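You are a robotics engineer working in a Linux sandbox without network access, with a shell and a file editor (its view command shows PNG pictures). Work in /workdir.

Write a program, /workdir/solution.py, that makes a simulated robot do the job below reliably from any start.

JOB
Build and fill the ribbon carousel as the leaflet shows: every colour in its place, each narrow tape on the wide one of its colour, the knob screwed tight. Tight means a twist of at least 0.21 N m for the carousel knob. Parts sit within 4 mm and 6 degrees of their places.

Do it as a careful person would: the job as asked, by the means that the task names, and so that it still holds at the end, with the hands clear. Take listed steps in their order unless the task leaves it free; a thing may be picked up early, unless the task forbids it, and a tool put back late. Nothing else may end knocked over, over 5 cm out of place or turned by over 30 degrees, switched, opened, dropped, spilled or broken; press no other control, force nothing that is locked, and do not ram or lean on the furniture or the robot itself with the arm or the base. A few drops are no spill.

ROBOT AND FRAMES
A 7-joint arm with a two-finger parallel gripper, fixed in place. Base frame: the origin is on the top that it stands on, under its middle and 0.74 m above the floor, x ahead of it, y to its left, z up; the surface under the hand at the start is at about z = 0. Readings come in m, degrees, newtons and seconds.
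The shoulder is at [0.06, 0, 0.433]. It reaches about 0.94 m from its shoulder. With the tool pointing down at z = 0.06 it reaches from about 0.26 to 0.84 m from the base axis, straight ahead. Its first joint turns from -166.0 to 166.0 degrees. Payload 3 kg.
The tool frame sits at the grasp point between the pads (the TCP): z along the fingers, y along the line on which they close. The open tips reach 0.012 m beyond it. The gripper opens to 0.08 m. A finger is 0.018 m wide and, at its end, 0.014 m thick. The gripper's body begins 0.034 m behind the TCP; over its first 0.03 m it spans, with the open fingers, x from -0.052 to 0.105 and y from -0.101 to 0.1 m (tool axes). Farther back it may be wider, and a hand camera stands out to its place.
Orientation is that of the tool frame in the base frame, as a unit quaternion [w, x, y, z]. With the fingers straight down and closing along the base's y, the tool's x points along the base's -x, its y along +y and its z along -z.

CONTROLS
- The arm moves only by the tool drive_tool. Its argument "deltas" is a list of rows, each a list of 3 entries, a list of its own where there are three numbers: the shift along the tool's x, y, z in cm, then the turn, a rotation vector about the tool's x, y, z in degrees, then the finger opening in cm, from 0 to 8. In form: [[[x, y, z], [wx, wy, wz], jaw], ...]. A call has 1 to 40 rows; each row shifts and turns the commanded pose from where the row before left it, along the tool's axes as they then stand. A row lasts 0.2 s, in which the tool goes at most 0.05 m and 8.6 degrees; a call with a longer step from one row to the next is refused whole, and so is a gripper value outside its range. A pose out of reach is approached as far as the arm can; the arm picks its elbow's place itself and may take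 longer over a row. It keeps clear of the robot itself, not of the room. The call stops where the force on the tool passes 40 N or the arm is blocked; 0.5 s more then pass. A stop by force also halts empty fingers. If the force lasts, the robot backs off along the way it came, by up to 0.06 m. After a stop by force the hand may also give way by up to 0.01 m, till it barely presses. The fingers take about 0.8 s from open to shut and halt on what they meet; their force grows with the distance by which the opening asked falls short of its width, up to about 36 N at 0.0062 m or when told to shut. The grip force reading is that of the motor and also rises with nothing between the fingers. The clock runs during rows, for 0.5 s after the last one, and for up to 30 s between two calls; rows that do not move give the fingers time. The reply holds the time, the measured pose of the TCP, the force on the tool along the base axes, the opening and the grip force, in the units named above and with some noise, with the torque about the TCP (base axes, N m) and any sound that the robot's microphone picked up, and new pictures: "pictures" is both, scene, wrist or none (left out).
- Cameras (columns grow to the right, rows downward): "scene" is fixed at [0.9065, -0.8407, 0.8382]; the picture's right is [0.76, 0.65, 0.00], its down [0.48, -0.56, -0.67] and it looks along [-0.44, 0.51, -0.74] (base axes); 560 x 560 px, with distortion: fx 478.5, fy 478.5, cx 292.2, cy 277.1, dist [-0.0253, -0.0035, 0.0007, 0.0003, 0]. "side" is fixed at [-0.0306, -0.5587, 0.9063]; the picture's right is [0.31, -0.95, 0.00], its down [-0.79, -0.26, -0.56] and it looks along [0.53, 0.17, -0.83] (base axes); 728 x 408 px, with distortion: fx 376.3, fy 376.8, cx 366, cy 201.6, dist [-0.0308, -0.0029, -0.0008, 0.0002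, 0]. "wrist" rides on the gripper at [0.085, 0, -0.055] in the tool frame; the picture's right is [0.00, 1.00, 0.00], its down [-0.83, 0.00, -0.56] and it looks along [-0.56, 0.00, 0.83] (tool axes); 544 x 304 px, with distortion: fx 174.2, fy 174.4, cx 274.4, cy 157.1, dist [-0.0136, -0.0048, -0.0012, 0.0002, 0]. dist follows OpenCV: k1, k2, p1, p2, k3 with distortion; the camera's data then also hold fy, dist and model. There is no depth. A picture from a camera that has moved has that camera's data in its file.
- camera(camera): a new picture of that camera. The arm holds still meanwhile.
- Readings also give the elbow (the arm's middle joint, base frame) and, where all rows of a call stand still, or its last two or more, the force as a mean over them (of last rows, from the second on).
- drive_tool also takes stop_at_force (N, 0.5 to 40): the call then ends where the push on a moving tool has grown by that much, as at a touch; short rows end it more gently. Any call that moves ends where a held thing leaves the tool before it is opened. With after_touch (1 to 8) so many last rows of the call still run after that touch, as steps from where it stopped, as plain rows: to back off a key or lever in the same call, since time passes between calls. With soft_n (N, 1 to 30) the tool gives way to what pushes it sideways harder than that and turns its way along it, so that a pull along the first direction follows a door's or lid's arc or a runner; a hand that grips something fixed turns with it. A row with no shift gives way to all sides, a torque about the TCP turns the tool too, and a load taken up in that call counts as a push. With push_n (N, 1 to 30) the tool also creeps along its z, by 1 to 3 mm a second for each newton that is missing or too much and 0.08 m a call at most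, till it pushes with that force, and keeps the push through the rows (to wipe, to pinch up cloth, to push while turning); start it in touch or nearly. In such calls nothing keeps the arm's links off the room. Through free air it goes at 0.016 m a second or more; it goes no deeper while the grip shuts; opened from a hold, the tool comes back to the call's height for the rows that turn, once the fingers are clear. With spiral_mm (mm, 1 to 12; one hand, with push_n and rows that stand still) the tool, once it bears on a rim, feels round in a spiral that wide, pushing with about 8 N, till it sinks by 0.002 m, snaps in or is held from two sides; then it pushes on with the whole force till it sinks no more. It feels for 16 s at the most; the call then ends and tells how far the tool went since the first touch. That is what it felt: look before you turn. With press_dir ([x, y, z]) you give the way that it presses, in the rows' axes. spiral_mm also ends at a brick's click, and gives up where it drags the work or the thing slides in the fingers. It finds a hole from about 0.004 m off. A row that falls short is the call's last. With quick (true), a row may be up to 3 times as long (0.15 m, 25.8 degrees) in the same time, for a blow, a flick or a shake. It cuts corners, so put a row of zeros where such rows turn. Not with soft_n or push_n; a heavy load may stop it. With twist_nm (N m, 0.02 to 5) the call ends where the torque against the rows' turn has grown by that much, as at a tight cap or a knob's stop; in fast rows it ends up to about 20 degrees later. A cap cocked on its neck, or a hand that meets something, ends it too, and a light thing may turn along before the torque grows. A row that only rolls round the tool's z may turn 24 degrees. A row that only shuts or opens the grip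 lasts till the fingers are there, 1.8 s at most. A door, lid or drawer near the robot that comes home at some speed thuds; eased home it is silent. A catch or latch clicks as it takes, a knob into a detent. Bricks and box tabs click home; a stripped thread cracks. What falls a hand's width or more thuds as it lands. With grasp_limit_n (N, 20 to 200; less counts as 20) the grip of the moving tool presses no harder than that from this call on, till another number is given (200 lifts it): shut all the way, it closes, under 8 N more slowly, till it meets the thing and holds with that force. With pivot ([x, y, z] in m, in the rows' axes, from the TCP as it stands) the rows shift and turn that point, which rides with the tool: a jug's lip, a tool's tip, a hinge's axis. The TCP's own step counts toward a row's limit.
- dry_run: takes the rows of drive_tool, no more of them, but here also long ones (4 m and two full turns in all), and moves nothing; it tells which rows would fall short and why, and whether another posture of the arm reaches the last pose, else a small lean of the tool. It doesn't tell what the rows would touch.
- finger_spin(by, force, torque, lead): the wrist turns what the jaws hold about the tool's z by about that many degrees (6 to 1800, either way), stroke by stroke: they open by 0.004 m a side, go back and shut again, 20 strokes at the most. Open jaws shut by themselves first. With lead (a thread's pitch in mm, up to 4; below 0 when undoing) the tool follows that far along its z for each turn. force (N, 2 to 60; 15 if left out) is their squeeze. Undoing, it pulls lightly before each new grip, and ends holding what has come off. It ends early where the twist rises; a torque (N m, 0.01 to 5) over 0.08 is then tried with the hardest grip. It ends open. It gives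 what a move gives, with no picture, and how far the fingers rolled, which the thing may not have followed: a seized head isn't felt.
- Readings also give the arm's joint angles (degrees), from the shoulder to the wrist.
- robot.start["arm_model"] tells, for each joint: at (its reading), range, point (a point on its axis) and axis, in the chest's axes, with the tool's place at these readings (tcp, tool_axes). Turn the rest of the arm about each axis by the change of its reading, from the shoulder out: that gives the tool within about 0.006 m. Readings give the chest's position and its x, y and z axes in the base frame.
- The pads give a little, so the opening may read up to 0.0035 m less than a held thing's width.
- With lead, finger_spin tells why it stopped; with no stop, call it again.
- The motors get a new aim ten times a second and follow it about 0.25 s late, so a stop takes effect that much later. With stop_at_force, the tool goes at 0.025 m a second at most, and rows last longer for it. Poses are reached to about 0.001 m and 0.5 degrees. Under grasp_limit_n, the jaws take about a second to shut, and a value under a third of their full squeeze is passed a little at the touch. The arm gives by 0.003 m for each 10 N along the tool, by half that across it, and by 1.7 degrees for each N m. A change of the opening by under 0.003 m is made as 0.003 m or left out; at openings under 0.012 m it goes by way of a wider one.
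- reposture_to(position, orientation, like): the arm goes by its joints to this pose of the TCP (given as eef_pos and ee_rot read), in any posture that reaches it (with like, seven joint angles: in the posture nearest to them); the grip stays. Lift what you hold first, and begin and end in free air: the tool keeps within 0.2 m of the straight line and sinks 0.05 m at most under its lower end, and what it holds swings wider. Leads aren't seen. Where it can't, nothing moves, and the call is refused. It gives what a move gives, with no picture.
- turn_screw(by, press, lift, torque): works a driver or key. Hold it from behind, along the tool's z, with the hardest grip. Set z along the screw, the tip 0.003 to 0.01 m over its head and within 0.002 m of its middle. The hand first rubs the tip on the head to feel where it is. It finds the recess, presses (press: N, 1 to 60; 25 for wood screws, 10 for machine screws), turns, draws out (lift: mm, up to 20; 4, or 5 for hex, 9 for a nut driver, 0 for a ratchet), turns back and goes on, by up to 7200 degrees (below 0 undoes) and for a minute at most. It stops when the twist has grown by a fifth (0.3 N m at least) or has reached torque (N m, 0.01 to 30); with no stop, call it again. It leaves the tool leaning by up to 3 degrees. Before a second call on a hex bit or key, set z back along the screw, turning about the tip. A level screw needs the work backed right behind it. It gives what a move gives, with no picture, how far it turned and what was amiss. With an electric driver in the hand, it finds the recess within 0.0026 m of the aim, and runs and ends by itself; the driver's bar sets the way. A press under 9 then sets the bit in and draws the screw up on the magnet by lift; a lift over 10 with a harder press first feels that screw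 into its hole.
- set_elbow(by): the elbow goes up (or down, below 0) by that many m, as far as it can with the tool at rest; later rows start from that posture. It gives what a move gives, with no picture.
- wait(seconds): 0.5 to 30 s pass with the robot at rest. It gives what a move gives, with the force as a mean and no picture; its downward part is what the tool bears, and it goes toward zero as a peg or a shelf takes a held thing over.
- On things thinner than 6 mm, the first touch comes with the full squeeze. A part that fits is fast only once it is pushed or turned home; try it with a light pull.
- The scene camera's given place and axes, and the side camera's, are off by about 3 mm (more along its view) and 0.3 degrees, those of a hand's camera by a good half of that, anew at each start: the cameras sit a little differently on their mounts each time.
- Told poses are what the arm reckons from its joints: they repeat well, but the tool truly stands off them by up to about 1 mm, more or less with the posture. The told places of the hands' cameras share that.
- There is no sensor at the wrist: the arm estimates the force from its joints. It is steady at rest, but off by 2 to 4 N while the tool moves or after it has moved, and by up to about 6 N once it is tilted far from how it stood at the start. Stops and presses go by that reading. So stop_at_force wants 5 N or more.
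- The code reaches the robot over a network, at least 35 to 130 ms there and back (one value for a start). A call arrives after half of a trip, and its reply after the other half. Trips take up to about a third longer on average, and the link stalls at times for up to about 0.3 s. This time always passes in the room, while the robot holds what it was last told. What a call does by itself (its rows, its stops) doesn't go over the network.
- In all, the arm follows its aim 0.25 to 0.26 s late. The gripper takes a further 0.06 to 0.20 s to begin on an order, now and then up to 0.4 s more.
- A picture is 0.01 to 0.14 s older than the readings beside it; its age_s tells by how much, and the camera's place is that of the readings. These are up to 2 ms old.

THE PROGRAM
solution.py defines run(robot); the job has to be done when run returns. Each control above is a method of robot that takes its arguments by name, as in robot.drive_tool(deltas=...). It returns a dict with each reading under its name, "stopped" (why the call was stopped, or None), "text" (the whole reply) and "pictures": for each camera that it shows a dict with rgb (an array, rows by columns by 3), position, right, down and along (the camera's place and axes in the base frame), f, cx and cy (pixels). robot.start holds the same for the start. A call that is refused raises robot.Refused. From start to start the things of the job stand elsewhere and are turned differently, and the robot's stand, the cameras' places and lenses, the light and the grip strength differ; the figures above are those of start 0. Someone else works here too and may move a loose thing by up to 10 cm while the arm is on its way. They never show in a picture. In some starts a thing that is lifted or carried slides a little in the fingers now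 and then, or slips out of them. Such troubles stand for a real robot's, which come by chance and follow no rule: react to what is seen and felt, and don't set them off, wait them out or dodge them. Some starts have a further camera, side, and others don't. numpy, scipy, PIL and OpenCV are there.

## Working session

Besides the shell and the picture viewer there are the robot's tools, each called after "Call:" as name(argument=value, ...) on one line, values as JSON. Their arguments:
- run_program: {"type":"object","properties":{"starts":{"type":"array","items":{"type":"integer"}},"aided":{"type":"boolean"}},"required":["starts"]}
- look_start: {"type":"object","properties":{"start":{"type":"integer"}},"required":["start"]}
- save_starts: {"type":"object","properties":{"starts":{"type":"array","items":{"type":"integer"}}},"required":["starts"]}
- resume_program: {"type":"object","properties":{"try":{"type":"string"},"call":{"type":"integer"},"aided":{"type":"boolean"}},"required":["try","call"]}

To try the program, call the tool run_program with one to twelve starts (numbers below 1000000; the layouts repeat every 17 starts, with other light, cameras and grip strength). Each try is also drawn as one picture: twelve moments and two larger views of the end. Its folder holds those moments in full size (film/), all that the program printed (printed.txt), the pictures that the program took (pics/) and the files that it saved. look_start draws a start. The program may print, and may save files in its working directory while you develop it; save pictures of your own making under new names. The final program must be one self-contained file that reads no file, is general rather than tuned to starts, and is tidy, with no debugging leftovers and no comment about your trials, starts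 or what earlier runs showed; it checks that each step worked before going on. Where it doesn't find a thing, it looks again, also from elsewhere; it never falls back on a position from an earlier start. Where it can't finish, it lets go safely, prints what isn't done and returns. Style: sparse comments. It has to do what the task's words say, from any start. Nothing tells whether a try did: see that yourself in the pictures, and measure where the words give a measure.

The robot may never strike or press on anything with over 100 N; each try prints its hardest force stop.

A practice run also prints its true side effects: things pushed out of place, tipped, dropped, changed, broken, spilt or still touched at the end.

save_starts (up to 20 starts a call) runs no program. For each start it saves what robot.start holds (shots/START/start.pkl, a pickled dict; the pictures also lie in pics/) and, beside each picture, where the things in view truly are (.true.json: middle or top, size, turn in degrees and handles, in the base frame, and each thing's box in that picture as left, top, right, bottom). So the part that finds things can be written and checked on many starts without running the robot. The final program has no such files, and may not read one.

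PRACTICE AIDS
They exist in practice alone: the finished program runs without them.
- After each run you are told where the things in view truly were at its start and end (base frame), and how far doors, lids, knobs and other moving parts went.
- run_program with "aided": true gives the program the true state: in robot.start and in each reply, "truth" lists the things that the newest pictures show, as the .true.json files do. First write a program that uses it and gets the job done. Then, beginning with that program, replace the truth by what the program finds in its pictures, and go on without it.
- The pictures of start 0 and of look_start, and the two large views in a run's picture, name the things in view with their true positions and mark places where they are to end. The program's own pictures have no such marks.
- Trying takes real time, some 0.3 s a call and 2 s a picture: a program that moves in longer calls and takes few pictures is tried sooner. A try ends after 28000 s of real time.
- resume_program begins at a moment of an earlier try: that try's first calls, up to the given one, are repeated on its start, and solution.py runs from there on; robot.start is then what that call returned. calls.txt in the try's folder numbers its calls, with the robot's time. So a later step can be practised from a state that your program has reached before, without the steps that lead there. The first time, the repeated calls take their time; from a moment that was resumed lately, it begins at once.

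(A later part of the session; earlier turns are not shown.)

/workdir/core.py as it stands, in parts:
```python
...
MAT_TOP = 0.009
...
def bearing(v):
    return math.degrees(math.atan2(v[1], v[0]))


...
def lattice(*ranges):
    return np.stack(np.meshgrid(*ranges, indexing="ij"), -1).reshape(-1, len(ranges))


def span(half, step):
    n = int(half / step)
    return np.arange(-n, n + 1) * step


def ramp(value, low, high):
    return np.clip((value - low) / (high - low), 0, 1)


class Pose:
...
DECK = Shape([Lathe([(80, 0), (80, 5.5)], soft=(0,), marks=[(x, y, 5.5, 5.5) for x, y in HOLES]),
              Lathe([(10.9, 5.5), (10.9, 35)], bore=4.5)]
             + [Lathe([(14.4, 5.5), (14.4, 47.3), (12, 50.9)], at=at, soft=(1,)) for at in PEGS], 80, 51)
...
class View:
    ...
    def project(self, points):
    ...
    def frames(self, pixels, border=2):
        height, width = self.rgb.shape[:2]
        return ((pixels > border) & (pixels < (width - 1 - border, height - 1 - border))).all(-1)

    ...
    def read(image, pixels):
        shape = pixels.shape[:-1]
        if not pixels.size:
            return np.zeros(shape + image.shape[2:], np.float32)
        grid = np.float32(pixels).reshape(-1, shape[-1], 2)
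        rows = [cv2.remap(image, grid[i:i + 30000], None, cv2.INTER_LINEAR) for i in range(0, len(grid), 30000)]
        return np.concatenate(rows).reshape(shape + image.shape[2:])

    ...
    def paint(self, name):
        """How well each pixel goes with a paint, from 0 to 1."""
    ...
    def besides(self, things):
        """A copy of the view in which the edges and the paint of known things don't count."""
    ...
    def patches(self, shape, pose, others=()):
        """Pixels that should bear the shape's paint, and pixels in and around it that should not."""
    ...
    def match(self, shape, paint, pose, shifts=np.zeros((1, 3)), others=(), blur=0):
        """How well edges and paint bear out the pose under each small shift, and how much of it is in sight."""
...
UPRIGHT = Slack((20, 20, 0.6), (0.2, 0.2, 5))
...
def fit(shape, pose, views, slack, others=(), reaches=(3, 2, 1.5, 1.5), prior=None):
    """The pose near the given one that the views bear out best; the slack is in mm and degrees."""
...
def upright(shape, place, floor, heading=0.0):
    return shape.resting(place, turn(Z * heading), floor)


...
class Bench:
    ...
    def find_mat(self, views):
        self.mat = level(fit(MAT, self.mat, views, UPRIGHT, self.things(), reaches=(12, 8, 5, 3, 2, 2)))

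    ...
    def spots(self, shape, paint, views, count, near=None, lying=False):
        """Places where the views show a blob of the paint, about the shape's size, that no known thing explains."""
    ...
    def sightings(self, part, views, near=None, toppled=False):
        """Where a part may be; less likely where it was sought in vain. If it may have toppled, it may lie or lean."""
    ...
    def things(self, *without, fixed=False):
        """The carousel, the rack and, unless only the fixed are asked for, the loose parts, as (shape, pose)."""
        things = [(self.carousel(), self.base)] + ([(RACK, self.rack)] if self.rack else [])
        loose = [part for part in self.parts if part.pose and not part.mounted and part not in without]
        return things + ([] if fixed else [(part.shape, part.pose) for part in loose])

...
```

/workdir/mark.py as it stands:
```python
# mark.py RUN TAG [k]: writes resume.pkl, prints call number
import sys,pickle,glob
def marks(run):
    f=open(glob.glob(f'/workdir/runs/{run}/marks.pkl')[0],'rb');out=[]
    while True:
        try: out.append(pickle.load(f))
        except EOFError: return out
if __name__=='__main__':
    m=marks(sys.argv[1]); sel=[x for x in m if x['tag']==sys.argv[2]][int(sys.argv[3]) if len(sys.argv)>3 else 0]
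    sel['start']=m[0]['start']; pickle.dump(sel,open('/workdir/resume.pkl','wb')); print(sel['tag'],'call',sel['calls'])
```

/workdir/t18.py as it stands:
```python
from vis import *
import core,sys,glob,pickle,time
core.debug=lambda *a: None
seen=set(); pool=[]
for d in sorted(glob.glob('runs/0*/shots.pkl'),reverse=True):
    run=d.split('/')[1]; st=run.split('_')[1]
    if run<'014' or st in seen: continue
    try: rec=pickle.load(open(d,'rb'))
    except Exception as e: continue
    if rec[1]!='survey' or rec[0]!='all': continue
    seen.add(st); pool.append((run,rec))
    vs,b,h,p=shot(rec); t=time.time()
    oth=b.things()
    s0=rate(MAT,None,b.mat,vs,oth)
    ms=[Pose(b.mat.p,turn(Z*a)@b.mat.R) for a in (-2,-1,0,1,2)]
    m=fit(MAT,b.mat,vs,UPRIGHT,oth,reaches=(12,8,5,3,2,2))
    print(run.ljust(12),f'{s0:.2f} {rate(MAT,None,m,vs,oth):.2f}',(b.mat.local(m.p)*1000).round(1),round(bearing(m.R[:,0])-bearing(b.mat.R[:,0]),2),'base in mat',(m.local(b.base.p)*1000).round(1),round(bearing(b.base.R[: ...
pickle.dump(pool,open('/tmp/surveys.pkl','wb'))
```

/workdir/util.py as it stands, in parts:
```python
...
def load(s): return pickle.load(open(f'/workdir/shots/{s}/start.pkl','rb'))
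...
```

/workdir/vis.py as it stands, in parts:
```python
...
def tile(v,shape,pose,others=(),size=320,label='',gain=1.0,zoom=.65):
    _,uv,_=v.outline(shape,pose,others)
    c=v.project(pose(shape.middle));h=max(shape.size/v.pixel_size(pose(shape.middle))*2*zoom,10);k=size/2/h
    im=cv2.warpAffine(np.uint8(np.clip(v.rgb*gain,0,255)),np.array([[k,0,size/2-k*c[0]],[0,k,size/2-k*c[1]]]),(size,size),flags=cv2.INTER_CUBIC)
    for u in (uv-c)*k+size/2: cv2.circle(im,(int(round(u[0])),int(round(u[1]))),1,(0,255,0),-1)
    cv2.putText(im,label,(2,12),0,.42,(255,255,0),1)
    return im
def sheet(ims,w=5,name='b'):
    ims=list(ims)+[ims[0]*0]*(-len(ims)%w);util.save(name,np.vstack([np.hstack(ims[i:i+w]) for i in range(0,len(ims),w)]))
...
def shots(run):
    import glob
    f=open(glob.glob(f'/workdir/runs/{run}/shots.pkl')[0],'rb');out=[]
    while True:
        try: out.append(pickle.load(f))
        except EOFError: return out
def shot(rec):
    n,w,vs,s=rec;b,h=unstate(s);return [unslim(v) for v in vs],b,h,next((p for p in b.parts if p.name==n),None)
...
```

```bash
cd /workdir && f(){ grep -E "^== |DROP|HEMMED|TROUBLE|spot|stock|closed|grasp|SHORT|FORCE|hidden" runs/034_start$1/log.txt | cut -c1-$2 | awk '{k=$1" "$2" "$3; if(k!=p) print; p=k}'; }; f 48 130 | head -42; python3 - <<'EOF'
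import mark
for x in mark.marks('034_start48')[:9]: print(x['tag'],x['calls'],[i for i,p in enumerate(x['state']['parts']) if p[0] is None], x['state']['parts'][8][0] and x['state']['parts'][8][0][0].round(3))
EOF
```

```text
stock deck [0.36, 0.12, 0.1] 0.122
stock deck [0.14, 0.05, 0.02] 0.145
== dowel 1 call 34 t 58.6
 grasp dowel 1 1.046 [0.0, 0.0, -1.0] 130.0
  closed 0.009 0.01 [-0.36, 0.0, 37.5]
DROP dowel 1 0.119 25 [0.3758, -0.4018, 0.1969]
TROUBLE the dowel 1 left the fingers [0.3903, -0.3692, 0.2] 0.0
== dowel 1 call 48 t 90.8
stock dowel 1 [0.32, 0.23, 0.2] 0.141
 grasp dowel 1 13.567 [0.7, -0.0, -0.71] -0.214
  spot dowel 1 0.328 [44.71, -25.24, -0.09] [0.1692, -0.2809, 0.0141] 90.212
stock dowel 1 [0.37, 0.3, 0.19] 0.298
 grasp dowel 1 2.06 [0.0, -0.0, -1.0] 120.0
  spot dowel 1 0.417 [16.45, -25.27, 6.22] [0.1792, -0.3542, 0.0153] 92.557
 grasp dowel 1 11.618 [-0.51, 0.44, -0.74] 139.282
  spot dowel 1 0.459 [-15.03, 21.08, -6.3] [0.1641, -0.3331, 0.009] 0.056
 grasp dowel 1 2.134 [0.0, 0.0, -1.0] 170.0
  spot dowel 1 0.341 [-33.22, 1.94, 4.73] [0.1309, -0.3312, 0.0137] 89.454
stock dowel 1 [0.5, 0.23, 0.0] 0.502
 grasp dowel 1 11.921 [-0.09, 0.62, -0.78] -82.128
  spot dowel 1 0.081 [31.88, -13.15, -13.87] [0.3534, -0.5301, 0.0143] 90.567
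stock dowel 1 [0.34, 0.1, 0.07] 0.342
 grasp dowel 1 14.764 [-0.39, 0.7, -0.6] 118.893
  spot dowel 1 0.702 [-0.4, -0.05, -0.05] [0.3599, -0.3804, 0.0365] 91.698
 grasp dowel 1 13.649 [-0.39, 0.7, -0.6] 119.321
  spot dowel 1 0.786 [0.8435, -0.9491, 0.0986] [0.3608, -0.3813, 0.0366] 91.686
  closed 0.009 0.01 [21.53, -0.0, 49.19]
== dowel 2 call 154 t 297.6
 grasp dowel 2 1.567 [0.0, 0.0, -1.0] -50.0
  closed 0.009 0.01 [-0.35, 0.0, 37.8]
DROP dowel 2 0.107 25 [0.3982, -0.4045, 0.1968]
TROUBLE the dowel 2 left the fingers [0.4028, -0.3727, 0.2002] 0.0
== dowel 2 call 168 t 315.2
stock dowel 2 [0.56, 0.38, 0.23] 0.56
 grasp dowel 2 29.178 [-0.0, 0.0, -1.0] -53.246
  spot dowel 2 0.731 [-0.4832, -0.1741, 0.0691] [0.5384, -0.4223, 0.014] 89.857
 grasp dowel 2 29.161 [-0.0, 0.0, -1.0] -53.469
  spot dowel 2 0.776 [-0.07, -0.4, 0.48] [0.5383, -0.4227, 0.0145] 89.82
  closed 0.009 0.01 [-19.82, 0.0, 8.4]
   SHORT [1.34, -1.5, 8.79] None [-80.0, 34.0, -0.0, 158.0, 2.0, -12.0, -1.0] ening: 0.0088
TROUBLE the hand was held up [0.1132, -0.3289, 0.0507] 0.009
   SHORT [0.14, 0.8, -9.0] None [-81.0, 31.0, 1.0, 160.0, 2.0, -11.0, -1.0] 0.02, -0.12]
dowel 1 34 [8] None
dowel 1 48 [0, 8] None
dowel 2 154 [0, 8] None
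dowel 2 168 [0, 1, 8] None
dowel 3 224 [0, 8] None
dowel 4 240 [0, 2, 8] None
dowel 4 262 [0, 2, 3, 8] None
dowel 2 283 [0, 2, 3, 8] None
dowel 2 316 [0, 2, 3, 8] None
```

```bash
cd /workdir && cat > t29.py <<'EOF'
from vis import *
import core,sys
core.debug=lambda *a: None
r=shots('034_start48'); vs,b,h,p=shot(r[0]); b.find_mat(vs)
true=upright(DECK,(.12,-.303),MAT_TOP,0)
ims=[];pm=[]
vs2=shot(r[1])[0]
for i,v in enumerate(vs2):
    if v.frames(v.project(true(DECK.middle)),-5):
        po=fit(DECK,true,[v],UPRIGHT,b.things()); e=v.match(DECK,None,po,others=b.things()); s=v.match(DECK,'wood',po,others=b.things())
        print(i,e[0].round(2),s[0].round(2),round(s[1],2),(po.p-true.p).round(4),round(np.linalg.norm(v.camera.p-true.p),3))
        ims.append(tile(v,DECK,po,size=170,zoom=.7,label=str(i)))
        w=copy.copy(v); w.rgb=np.dstack([v.paint('wood')*255]*3); pm.append(tile(w,DECK,po,size=170,zoom=.7))
sheet(ims+pm,len(ims))
for views in (vs,vs2):
    views=[v.besides(b.things()) for v in views]
    sp=b.spots(DECK,'wood',views,3); print(np.round(sp,3).tolist(),[(round(s,2),po.p.round(3).tolist(),round(bearing(po.R[:,0]))) for s,po in b.sightings(b.parts[8],views)])
EOF
python3 t29.py
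```

```text
0 [0.57] [0.38] 1.0 [ 0.0004  0.0005 -0.0006] 0.404
2 [0.49] [0.32] 1.0 [ 0.0002 -0.0005  0.0001] 0.408
3 [0.57] [0.46] 1.0 [ 0.0007 -0.0006  0.0001] 0.363
4 [0.46] [0.42] 1.0 [-0.0002 -0.0008 -0.    ] 0.463
5 [0.44] [0.37] 0.75 [-0.0013 -0.0002  0.0001] 0.642
13 [0.63] [0.41] 0.86 [ 0.0004  0.0003 -0.0002] 0.367
14 [0.64] [0.4] 1.0 [ 0.0004 -0.0001 -0.    ] 0.25
15 [0.74] [0.52] 1.0 [-0.      0.0003  0.0006] 0.235
[[0.75, -0.439, 0.013], [0.13, -0.266, 0.013], [0.766, -0.251, 0.013]] [(np.float64(0.12), [0.798, -0.447, 0.009], 48), (np.float64(0.36), [0.121, -0.304, 0.009], 0), (np.float64(0.1), [0.812, -0.254, 0.009], 32)]
[[0.75, -0.439, 0.013], [0.766, -0.235, 0.013], [0.13, -0.27, 0.013]] [(np.float64(0.07), [0.77, -0.408, 0.009], 80), (np.float64(0.08), [0.763, -0.194, 0.009], 55), (np.float64(0.14), [0.113, -0.288, 0.009], 17)]
```

View /workdir/view/b.png

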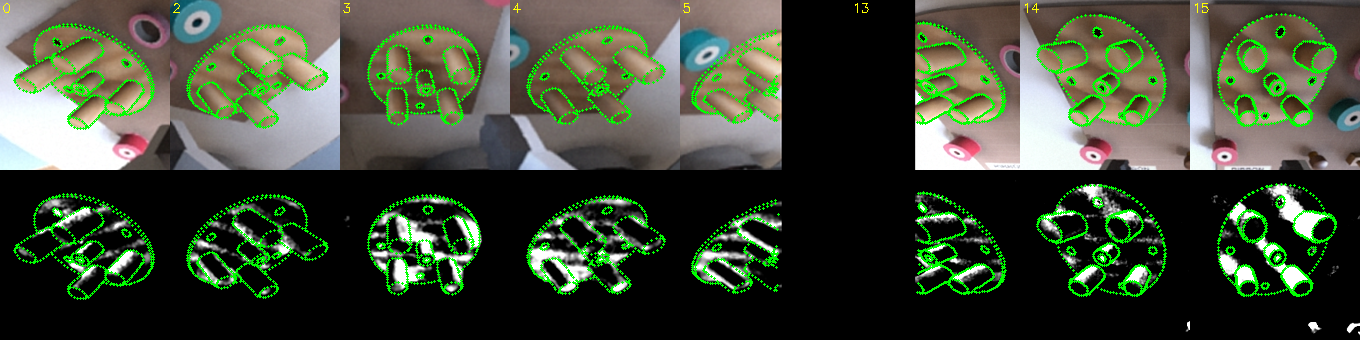

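```bash
cd /workdir && python3 t18.py >/dev/null; cat > t30.py <<'EOF'
from vis import *
import core,sys,glob,pickle
core.debug=lambda *a: None
pool=pickle.load(open('/tmp/surveys.pkl','rb')); out=[]
for run,rec in pool:
    vs,b,h,p=shot(rec); st=run.split('_')[1]; d=None
    for rr in sorted(glob.glob(f'runs/0*_{st}/shots.pkl'),reverse=True):
        try: near=[x for x in shots(rr.split('/')[1]) if x[0]=='deck' and x[1]=='near']; d=shot(near[0])[3].pose; break
        except Exception: pass
    if d is None: continue
    b.find_mat(vs); out.append((run,rec,(d.p,d.R),(b.mat.p,b.mat.R)))
pickle.dump(out,open('/tmp/decks.pkl','wb'))
EOF
python3 t30.py; cat > t31.py <<'EOF'
from vis import *
import core,sys,glob,pickle
rows=[]
for run,rec,d,m in pickle.load(open('/tmp/decks.pkl','rb')):
    vs,b,h,p=shot(rec); d=Pose(*d); b.mat=Pose(*m); D=[];M=[];P=[];Q=[]
    for v in vs[:5]:
        w=v.paint('wood'); hue,sat,val=v.maps['hsv']; hsv=np.dstack([hue,sat,val,w])
        on,off,share=v.patches(DECK,d,b.things())
        if share>.7: D.append(v.read(hsv,on[None])[0])
        px=v.project(b.mat(lattice(span(.36,.02),np.arange(-.21,.09,.02),[0]))); px=px[v.frames(px)]; M.append(v.read(hsv,px[None])[0])
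    D=np.vstack(D);M=np.vstack(M); y=lambda a:a[:,1]*ramp(a[:,0],0,60)*(a[:,0]<60)
    rows.append((D[:,3].mean(),run,np.median(D[:,0]).round(),np.median(D[:,1]).round(2),np.percentile(y(D),[15,50]).round(3),'mat',np.median(M[:,0]).round(),np.median(M[:,1]).round(2),np.percentile(y(M),[50,75]).round(3),M[:,3].mean().round(2)))
rows.sort(key=lambda r:r[0])
for r in rows[:14]+rows[-4:]: print(round(float(r[0]),2),*r[1:])
EOF
python3 t31.py
```

```text
0.27 034_start48 30.0 0.29 [0.11  0.146] mat 34.0 0.13 [0.028 0.115] 0.06
0.44 026_start38 29.0 0.35 [0.134 0.168] mat 29.0 0.17 [0.038 0.114] 0.07
0.49 024_start32 28.0 0.34 [0.114 0.161] mat 26.0 0.2 [0.042 0.11 ] 0.07
0.6 025_start24 28.0 0.41 [0.161 0.195] mat 25.0 0.26 [0.094 0.112] 0.1
0.6 027_start51 29.0 0.35 [0.139 0.173] mat 25.0 0.22 [0.062 0.131] 0.12
0.62 024_start20 29.0 0.39 [0.151 0.186] mat 25.0 0.25 [0.087 0.118] 0.12
0.62 026_start37 29.0 0.39 [0.156 0.187] mat 25.0 0.24 [0.085 0.122] 0.12
0.68 014_start7 30.0 0.4 [0.173 0.203] mat 26.0 0.25 [0.093 0.145] 0.13
0.68 034_start46 31.0 0.38 [0.166 0.194] mat 26.0 0.24 [0.09  0.127] 0.13
0.71 014_start2 28.0 0.39 [0.154 0.184] mat 24.0 0.25 [0.069 0.133] 0.15
0.72 021_start8 30.0 0.4 [0.174 0.204] mat 25.0 0.25 [0.097 0.13 ] 0.12
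0.72 024_start33 30.0 0.43 [0.185 0.217] mat 26.0 0.26 [0.107 0.126] 0.12
0.72 027_start43 30.0 0.4 [0.174 0.203] mat 26.0 0.25 [0.093 0.137] 0.12
0.73 025_start26 30.0 0.42 [0.18  0.211] mat 26.0 0.25 [0.098 0.127] 0.11
0.87 014_start14 30.0 0.43 [0.191 0.212] mat 25.0 0.25 [0.094 0.109] 0.13
0.87 019_start0 30.0 0.44 [0.193 0.217] mat 25.0 0.26 [0.1   0.111] 0.13
0.9 034_start42 30.0 0.4 [0.181 0.201] mat 25.0 0.22 [0.081 0.107] 0.14
0.92 021_start12 30.0 0.43 [0.196 0.214] mat 26.0 0.28 [0.1   0.144] 0.18
```

```bash
cd /workdir && wc -l src/*.py && cat src/b_see.py
```

```text
   242 src/a_head.py
   308 src/b_see.py
   365 src/c_world.py
   169 src/d_arm.py
   346 src/e_plan.py
   455 src/f_job.py
   118 src/z_debug.py
  2003 total

# ---------------------------------------------------------------- seeing

# hue, its tolerance, least saturation
PAINTS = {"red": (350, 16, 0.36), "orange": (27, 12, 0.46), "teal": (184, 18, 0.28), "purple": (272, 26, 0.25),
          "pink": (326, 27, 0.25), "yellow": (48, 12, 0.38), "green": (128, 34, 0.23), "blue": (210, 16, 0.24)}
OPPONENT = np.float32([[1 / 3, 0.8, 0.4], [1 / 3, -0.8, 0.4], [1 / 3, 0, -0.8]])
RAY_STEPS = np.r_[1.2, 2.4, 4:40:2.5, 40:150:5] * MM

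Hand = namedtuple("Hand", "pose opening")


def in_fingers(points, opening):
    x, y, z = np.abs(points[..., 0]), np.abs(points[..., 1]) - opening / 2, points[..., 2]
    back = np.maximum(-z - 0.006, 0)
    finger = (x < 0.0115) & (z < 0.0135) & (y > 0.3 * back) & (y < 0.0155 + 0.5 * back)
    return finger | ((z < -0.033) & (x < 0.024) & (np.abs(points[..., 1]) < 0.105))


class View:
    """A picture with its camera, and the maps that are drawn from it."""

    def __init__(self, picture, hand=None):
        self.rgb = np.asarray(picture["rgb"])[..., :3].astype(np.float32)
        u, _, v = np.linalg.svd(np.array([picture["right"], picture["down"], picture["along"]], float))
        self.told = self.camera = Pose(picture["position"], (u @ v).T)
        self.f = np.array([picture["f"], picture.get("fy", picture["f"])])
        self.centre = np.array([picture["cx"], picture["cy"]])
        self.dist = np.array(picture.get("dist", np.zeros(5)), float)
        self.hand, self.gain, self.maps, self.known = hand, np.ones(3, np.float32), {}, []
        self.colour = cv2.GaussianBlur(self.rgb, (0, 0), 0.7) @ OPPONENT

    def correct(self, mount, gain):
        self.camera, self.gain, self.maps = self.told @ mount, np.float32(gain), {}
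        return self

    def project(self, points):
        local = self.camera.local(points)
        depth = np.maximum(local[..., 2], 1e-3)
        x, y = np.clip(local[..., 0] / depth, -2, 2), np.clip(local[..., 1] / depth, -2, 2)
        k1, k2, p1, p2 = self.dist[:4]
        r2 = x * x + y * y
        bend = 1 + k1 * r2 + k2 * r2 * r2
        return np.stack([x * bend + 2 * p1 * x * y + p2 * (r2 + 2 * x * x),
                         y * bend + p1 * (r2 + 2 * y * y) + 2 * p2 * x * y], -1) * self.f + self.centre

    def frames(self, pixels, border=2):
        height, width = self.rgb.shape[:2]
        return ((pixels > border) & (pixels < (width - 1 - border, height - 1 - border))).all(-1)

    def pixel_size(self, point):
        return max(self.camera.local(point)[2], 0.02) / self.f[0]

    @staticmethod
    def read(image, pixels):
        shape = pixels.shape[:-1]
        if not pixels.size:
            return np.zeros(shape + image.shape[2:], np.float32)
        grid = np.float32(pixels).reshape(-1, shape[-1], 2)
        rows = [cv2.remap(image, grid[i:i + 30000], None, cv2.INTER_LINEAR) for i in range(0, len(grid), 30000)]
        return np.concatenate(rows).reshape(shape + image.shape[2:])

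    def lines(self, blur):
        """Strength and doubled direction of the colour edges."""
        if 0 not in self.maps:
            gx, gy = (cv2.Sobel(self.colour, cv2.CV_32F, dx, 1 - dx, scale=1 / 8) for dx in (1, 0))
            xx, yy, xy = (gx * gx).sum(2), (gy * gy).sum(2), (gx * gy).sum(2)
            floor = (0.035 * (cv2.GaussianBlur(self.colour[..., 0], (0, 0), 3) + 30)) ** 2
            self.maps[0] = np.dstack([xx - yy, 2 * xy]) / (xx + yy + floor)[..., None]
        if blur not in self.maps:
            self.maps[blur] = cv2.GaussianBlur(self.maps[0], (0, 0), blur)
        return self.maps[blur]

    def paint(self, name):
        """How well each pixel goes with a paint, from 0 to 1."""
        if name not in self.maps:
            if "hsv" not in self.maps:
                balanced = cv2.GaussianBlur(self.rgb, (0, 0), 0.8) * self.gain / 255
                self.maps["hsv"] = cv2.split(cv2.cvtColor(balanced, cv2.COLOR_RGB2HSV))
            hue, saturation, value = self.maps["hsv"]

            def off(middle):
                return np.abs((hue - middle + 180) % 360 - 180)

            def around(image):
                return cv2.medianBlur(np.uint8(np.clip(image * 200, 0, 255)), 51) / np.float32(200)

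            if name in PAINTS:
                middle, width, least = PAINTS[name]
                match = ramp(off(middle), 1.6 * width, 0.8 * width) * ramp(saturation, least - 0.08, least + 0.06)
            elif name == "wood":
                # The mat has nearly the same hue, but less yellow in it.
                yellow = saturation * ramp(hue, 0, 60) * (hue < 60)
                mat = np.clip(np.percentile(np.append(yellow[(off(31) < 20) & (saturation > 0.12)], 0.1), 35), 0.06, 0.13)
                match = (ramp(off(31), 16, 8) * ramp(yellow - mat, 0.035, 0.085)
                         * ramp(yellow - np.minimum(around(yellow), mat + 0.05), 0.02, 0.06))
            elif name == "white":
                match = ramp(saturation, 0.35, 0.2) * ramp(value / (around(value) + 0.02), 0.7, 1.2)
            else:
                # Brown is redder and darker than what lies around it.
                red = 0.3 + saturation * np.cos(np.radians(np.minimum(off(0) * 1.5, 180))) * 0.8
                match = (ramp(off(20), 26, 14) * ramp(saturation, 0.14, 0.24) * ramp(red - around(red), 0.025, 0.09)
                         * ramp(value / (around(value) + 0.02), 1.2, 0.95))
            self.maps[name] = np.float32(match)
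        return self.maps[name]

    def clutter(self):
        """How far edges of all directions meet around each pixel."""
        field = self.lines(0)
        return 4 * (cv2.GaussianBlur(np.linalg.norm(field, axis=2), (0, 0), 3) - np.linalg.norm(self.lines(3), axis=2))

    def uncovered(self, things, paint=None):
        """0 for pixels that show a finger or one of the things (given a paint: one that bears it), else 1."""
        mask = np.ones(self.rgb.shape[:2], np.float32)
        hulls = [(pose(body.skin()), paint) for shape, pose in things for body in shape.bodies]
        if self.hand:
            outline = lattice((-0.011, 0.011), self.hand.opening / 2 + np.array([0, 0.018]), (-0.04, 0.013))
            hulls += [(self.hand.pose(outline * (1, side, 1)), None) for side in (1, -1)]
        for points, paint in hulls:
            points = points[self.camera.local(points)[:, 2] > 0.02]
            if len(points) > 2:
                hull = cv2.convexHull(np.int32(self.project(points).round()))
                inside = cv2.fillConvexPoly(np.zeros(mask.shape, np.uint8), hull, 1)
                if not paint or cv2.mean(self.paint(paint), inside)[0] > 0.25:
                    mask[inside > 0] = 0
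        return cv2.erode(mask, np.ones((5, 5), np.uint8))

    def besides(self, things):
        """A copy of the view in which the edges and the paint of known things don't count."""
        fresh = np.ones(self.rgb.shape[:2], np.float32)
        for shape, pose in things:
            columns, rows = np.int32(self.outline(shape, pose)[1].round()).T
            fresh[rows, columns] = 0
        view = copy.copy(self)
        view.known, view.maps = things, {0: self.lines(0) * cv2.erode(fresh, np.ones((4, 4), np.uint8))[..., None]}
        return view

    def free(self, paint):
        if ("free", paint) not in self.maps:
            self.maps["free", paint] = self.uncovered(self.known, paint)
        return self.maps["free", paint]

    def hidden(self, points, things, margin=0.4 * MM):
        """Which points lie behind the hand or one of the things, given as (shape, pose)."""
        rays = points[:, None] + unit(self.camera.p - points)[:, None] * RAY_STEPS[:, None]
        behind = np.zeros(len(points), bool)
        for shape, pose in things:
            if np.linalg.norm(rays[:, ::4] - pose(shape.middle), axis=-1).min(initial=1) < shape.size + 0.02:
                behind |= shape.holds(pose.local(rays), margin).any(1)
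        if self.hand:
            near = self.camera.p + unit(points - self.camera.p)[:, None] * np.arange(0.05, 0.13, 0.004)[:, None]
            ahead = np.arange(0.05, 0.13, 0.004) < np.linalg.norm(points - self.camera.p, axis=1)[:, None] - 0.002
            behind |= (in_fingers(self.hand.pose.local(near), self.hand.opening) & ahead).any(1)
        return behind

    def outline(self, shape, pose, others=(), spacing=2.5):
        """The shape's visible edge points (its own axes), their pixels and their normals in the picture."""
        step = spacing * self.pixel_size(pose(shape.middle))
        points, tangents = shape.edges(pose.local(self.camera.p), step)
        world = pose(points)
        pixels = self.project(world)
        keep = self.frames(pixels) & ~self.hidden(world, [(shape, pose), *others])
        along = unit(self.project(world + 1e-4 * tangents @ pose.R.T) - pixels)
        return points[keep], pixels[keep], np.c_[-along[keep, 1], along[keep, 0]]

    def patches(self, shape, pose, others=()):
        """Pixels that should bear the shape's paint, and pixels in and around it that should not."""
        middle = pose(shape.middle)
        frame = swing(Z, unit(middle - self.camera.p))
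        across = np.abs(pose.axis @ frame[:, :2])
        if across.max() > 0.3:
            frame = frame @ turn(Z * bearing(pose.axis @ frame[:, :2]))
        sin = min(1.0, np.linalg.norm(across))
        halo = 0.25 * shape.radius + 2 * self.pixel_size(middle)
        half = (shape.height / 2 * sin + shape.radius * math.sqrt(1 - sin * sin) + halo, shape.radius + halo)
        spots = middle + lattice(np.linspace(-1, 1, 15) * half[0], np.linspace(-1, 1, 14) * half[1]) @ frame[:, :2].T
        rays = spots[:, None] + unit(spots - self.camera.p)[:, None] * np.linspace(-1, 1, 36)[:, None] * shape.size
        solid = shape.holds(pose.local(rays))
        hit = solid.any(1)
        first = np.where(hit[:, None], rays[np.arange(len(rays)), solid.argmax(1)], spots)
        painted = hit & (np.hypot(*pose.local(first)[:, :2].T) >= shape.plain)
        pixels = self.project(spots)
        keep = self.frames(pixels) & ~self.hidden(first, others)
        bare = pixels[keep & ~painted]
        if shape is SLEEVE:
            # Only its lit top looks white; its dark mouth tells it from the white table.
            painted &= first[:, 2] > first[hit, 2].max(initial=0) - 0.007
            mouth = middle - pose.axis * np.sign(pose.axis @ frame[:, 2]) * shape.height / 2
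            if abs(pose.axis @ frame[:, 2]) > 0.5 and not self.hidden(mouth[None], others)[0]:
                bare = np.vstack([bare, np.tile(self.project(mouth), (len(bare), 1))])
        return pixels[keep & painted], bare, (keep & hit).sum() / max(hit.sum(), 1)

    def match(self, shape, paint, pose, shifts=np.zeros((1, 3)), others=(), blur=0):
        """How well edges and paint bear out the pose under each small shift, and how much of it is in sight."""
        _, pixels, normals = self.outline(shape, pose, others, 3.0 if blur else 2.0)
        on, off, share = self.patches(shape, pose, others) if paint else (pixels, None, 1.0)
        if len(pixels) < 8 or not len(on):
            return np.zeros(len(shifts)), 0.0
        middle = pose(shape.middle)
        moves = (self.project(middle + shifts) - self.project(middle))[:, None]
        doubled = np.c_[normals[:, 0] ** 2 - normals[:, 1] ** 2, 2 * normals[:, 0] * normals[:, 1]]
        score = (self.read(self.lines(blur), pixels + moves) * doubled).sum(2).mean(1)
        if paint:
            telling = self.paint(paint) * self.free(paint) if self.known else self.paint(paint)
            weight = self.read(self.free(paint), on + moves).mean(1) if self.known else 1.0
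            tint = self.read(telling, on + moves).mean(1)
            if len(off):
                tint -= weight * self.read(telling, off + moves).mean(1)
            score = (score + tint) / (1 + weight)
        return score, share

    def nearest_edges(self, pixels, normals, reach):
        """Offsets along the normals to the best edge within reach, and weights."""
        steps = np.arange(-reach - 1, reach + 1.01, 0.5)
        line = pixels[:, None] + steps[:, None] * normals[:, None]
        side = np.c_[-normals[:, 1], normals[:, 0]][:, None] * 0.7
        profile = (self.read(self.colour, line + side) + self.read(self.colour, line - side)) / 2
        slope = np.linalg.norm(profile[:, 2:] - profile[:, :-2], axis=2) / (profile[..., 0].mean(1)[:, None] + 30)
        peak = (slope[:, 1:-1] >= slope[:, 2:]) & (slope[:, 1:-1] >= slope[:, :-2])
        best = (np.sqrt(slope[:, 1:-1]) * peak * np.exp(-0.5 * (steps[2:-2] / reach) ** 2)).argmax(1)
        row = np.arange(len(best))
        a, b, c = (slope[row, best + i] for i in range(3))
        offset = steps[best + 2] + np.clip(0.25 * (a - c) / np.minimum(a - 2 * b + c, -1e-9), -0.3, 0.3)
        return offset, ramp(b, 0.01, 0.08) * peak[row, best]


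Slack = namedtuple("Slack", "shift turn frame", defaults=[np.eye(3)])
UPRIGHT = Slack((20, 20, 0.6), (0.2, 0.2, 5))
TILTED = Slack((20, 20, 1), (4, 4, 4))
LOOSE = Slack((20, 20, 4), (12, 12, 12))
FAINT, CLEAR, FAIR, GOOD, SURE = 0.25, 0.35, 0.45, 0.55, 0.65


def adjust(shape, posed, x, views, others, reaches):
    """Draws an outline onto the edges in the views. `posed(x, view)` is its pose; x is in units of its doubt."""
    basis = np.eye(len(x))
    for reach in reaches:
        rows, errors, weights = [], [], []
        for view in views:
            points, pixels, normals = view.outline(shape, posed(x, view), others)
            if len(points) >= 6:
                offset, weight = view.nearest_edges(pixels, normals, reach)
                nudged = [view.project(posed(x + 1e-3 * e, view)(points)) for e in basis]
                rows.append(((np.array(nudged) - pixels) * normals).sum(2).T / 1e-3)
                errors.append(offset)
                weights.append(weight)
        if not rows:
            break
        J, error, weight = np.vstack(rows), np.concatenate(errors), np.concatenate(weights)
        step = np.zeros(len(x))
        for softness in (1, 0.5, 0.3, 0.3):
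            w = weight / (1 + ((error - J @ step) / (softness * reach)) ** 2)
            step = np.linalg.solve(J.T @ (J * w[:, None]) + basis, J.T @ (w * error) - x)
        x = x + step
    return x


def fit(shape, pose, views, slack, others=(), reaches=(3, 2, 1.5, 1.5), prior=None):
    """The pose near the given one that the views bear out best; the slack is in mm and degrees."""
    prior = prior or pose
    scale = np.r_[np.array(slack.shift) * MM, slack.turn]
    pivot = prior(shape.middle)

    def posed(x, _=None):
        R = turn(slack.frame @ (x * scale)[3:]) @ prior.R
        return Pose(pivot + slack.frame @ (x * scale)[:3] - R @ shape.middle, R)

    x = np.r_[(pose(shape.middle) - pivot) @ slack.frame, rotvec(pose.R @ prior.R.T) @ slack.frame] / scale
    return posed(adjust(shape, posed, x, views, others, reaches))


def calibrate(shape, pose, views):
    """How the wrist camera sits off its told place, and the true pose of an upright shape seen from several sides."""
    def mount(x):
        return Pose(x[:3] * 2 * MM, turn(x[3:6] * 0.3))

    def placed(x):
        return Pose(pose.p + x[6:9] * (20, 20, 0.1) * MM, turn(Z * x[9] * 5) @ pose.R)

    def posed(x, view):
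        return view.told @ mount(x).inverse() @ view.told.inverse() @ placed(x)

    x = adjust(shape, posed, np.zeros(10), views, (), (5, 4, 3, 2, 1.5, 1.5))
    return mount(x), placed(x)


def rate(shape, paint, pose, views, others=()):
    """Mean match over the views, or None where too little of the shape is in sight."""
    scores, shares = zip(*(view.match(shape, paint, pose, others=others) for view in views))
    if max(shares) < 0.35:
        return None
    return float(np.average([s[0] for s in scores], weights=np.square(shares)))


def scan(shape, paint, poses, views, half, step, others=()):
    """Best level shift of each pose within a square; gives (score, pose), the best first."""
    shifts = lattice(span(half, step), span(half, step), [0.0])
    found = []
    for pose in poses:
        total, weight = np.zeros(len(shifts)), 0.0
        for view in views:
            if view.frames(view.project(pose(shape.middle)), -10):
                score, share = view.match(shape, paint, pose, shifts, others, blur=1.0)
                total, weight = total + score * share, weight + share
        if weight > 0.25:
            found.append((total.max() / max(weight, 0.6), pose.shifted(shifts[total.argmax()])))
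    return sorted(found, key=lambda item: -item[0])
```

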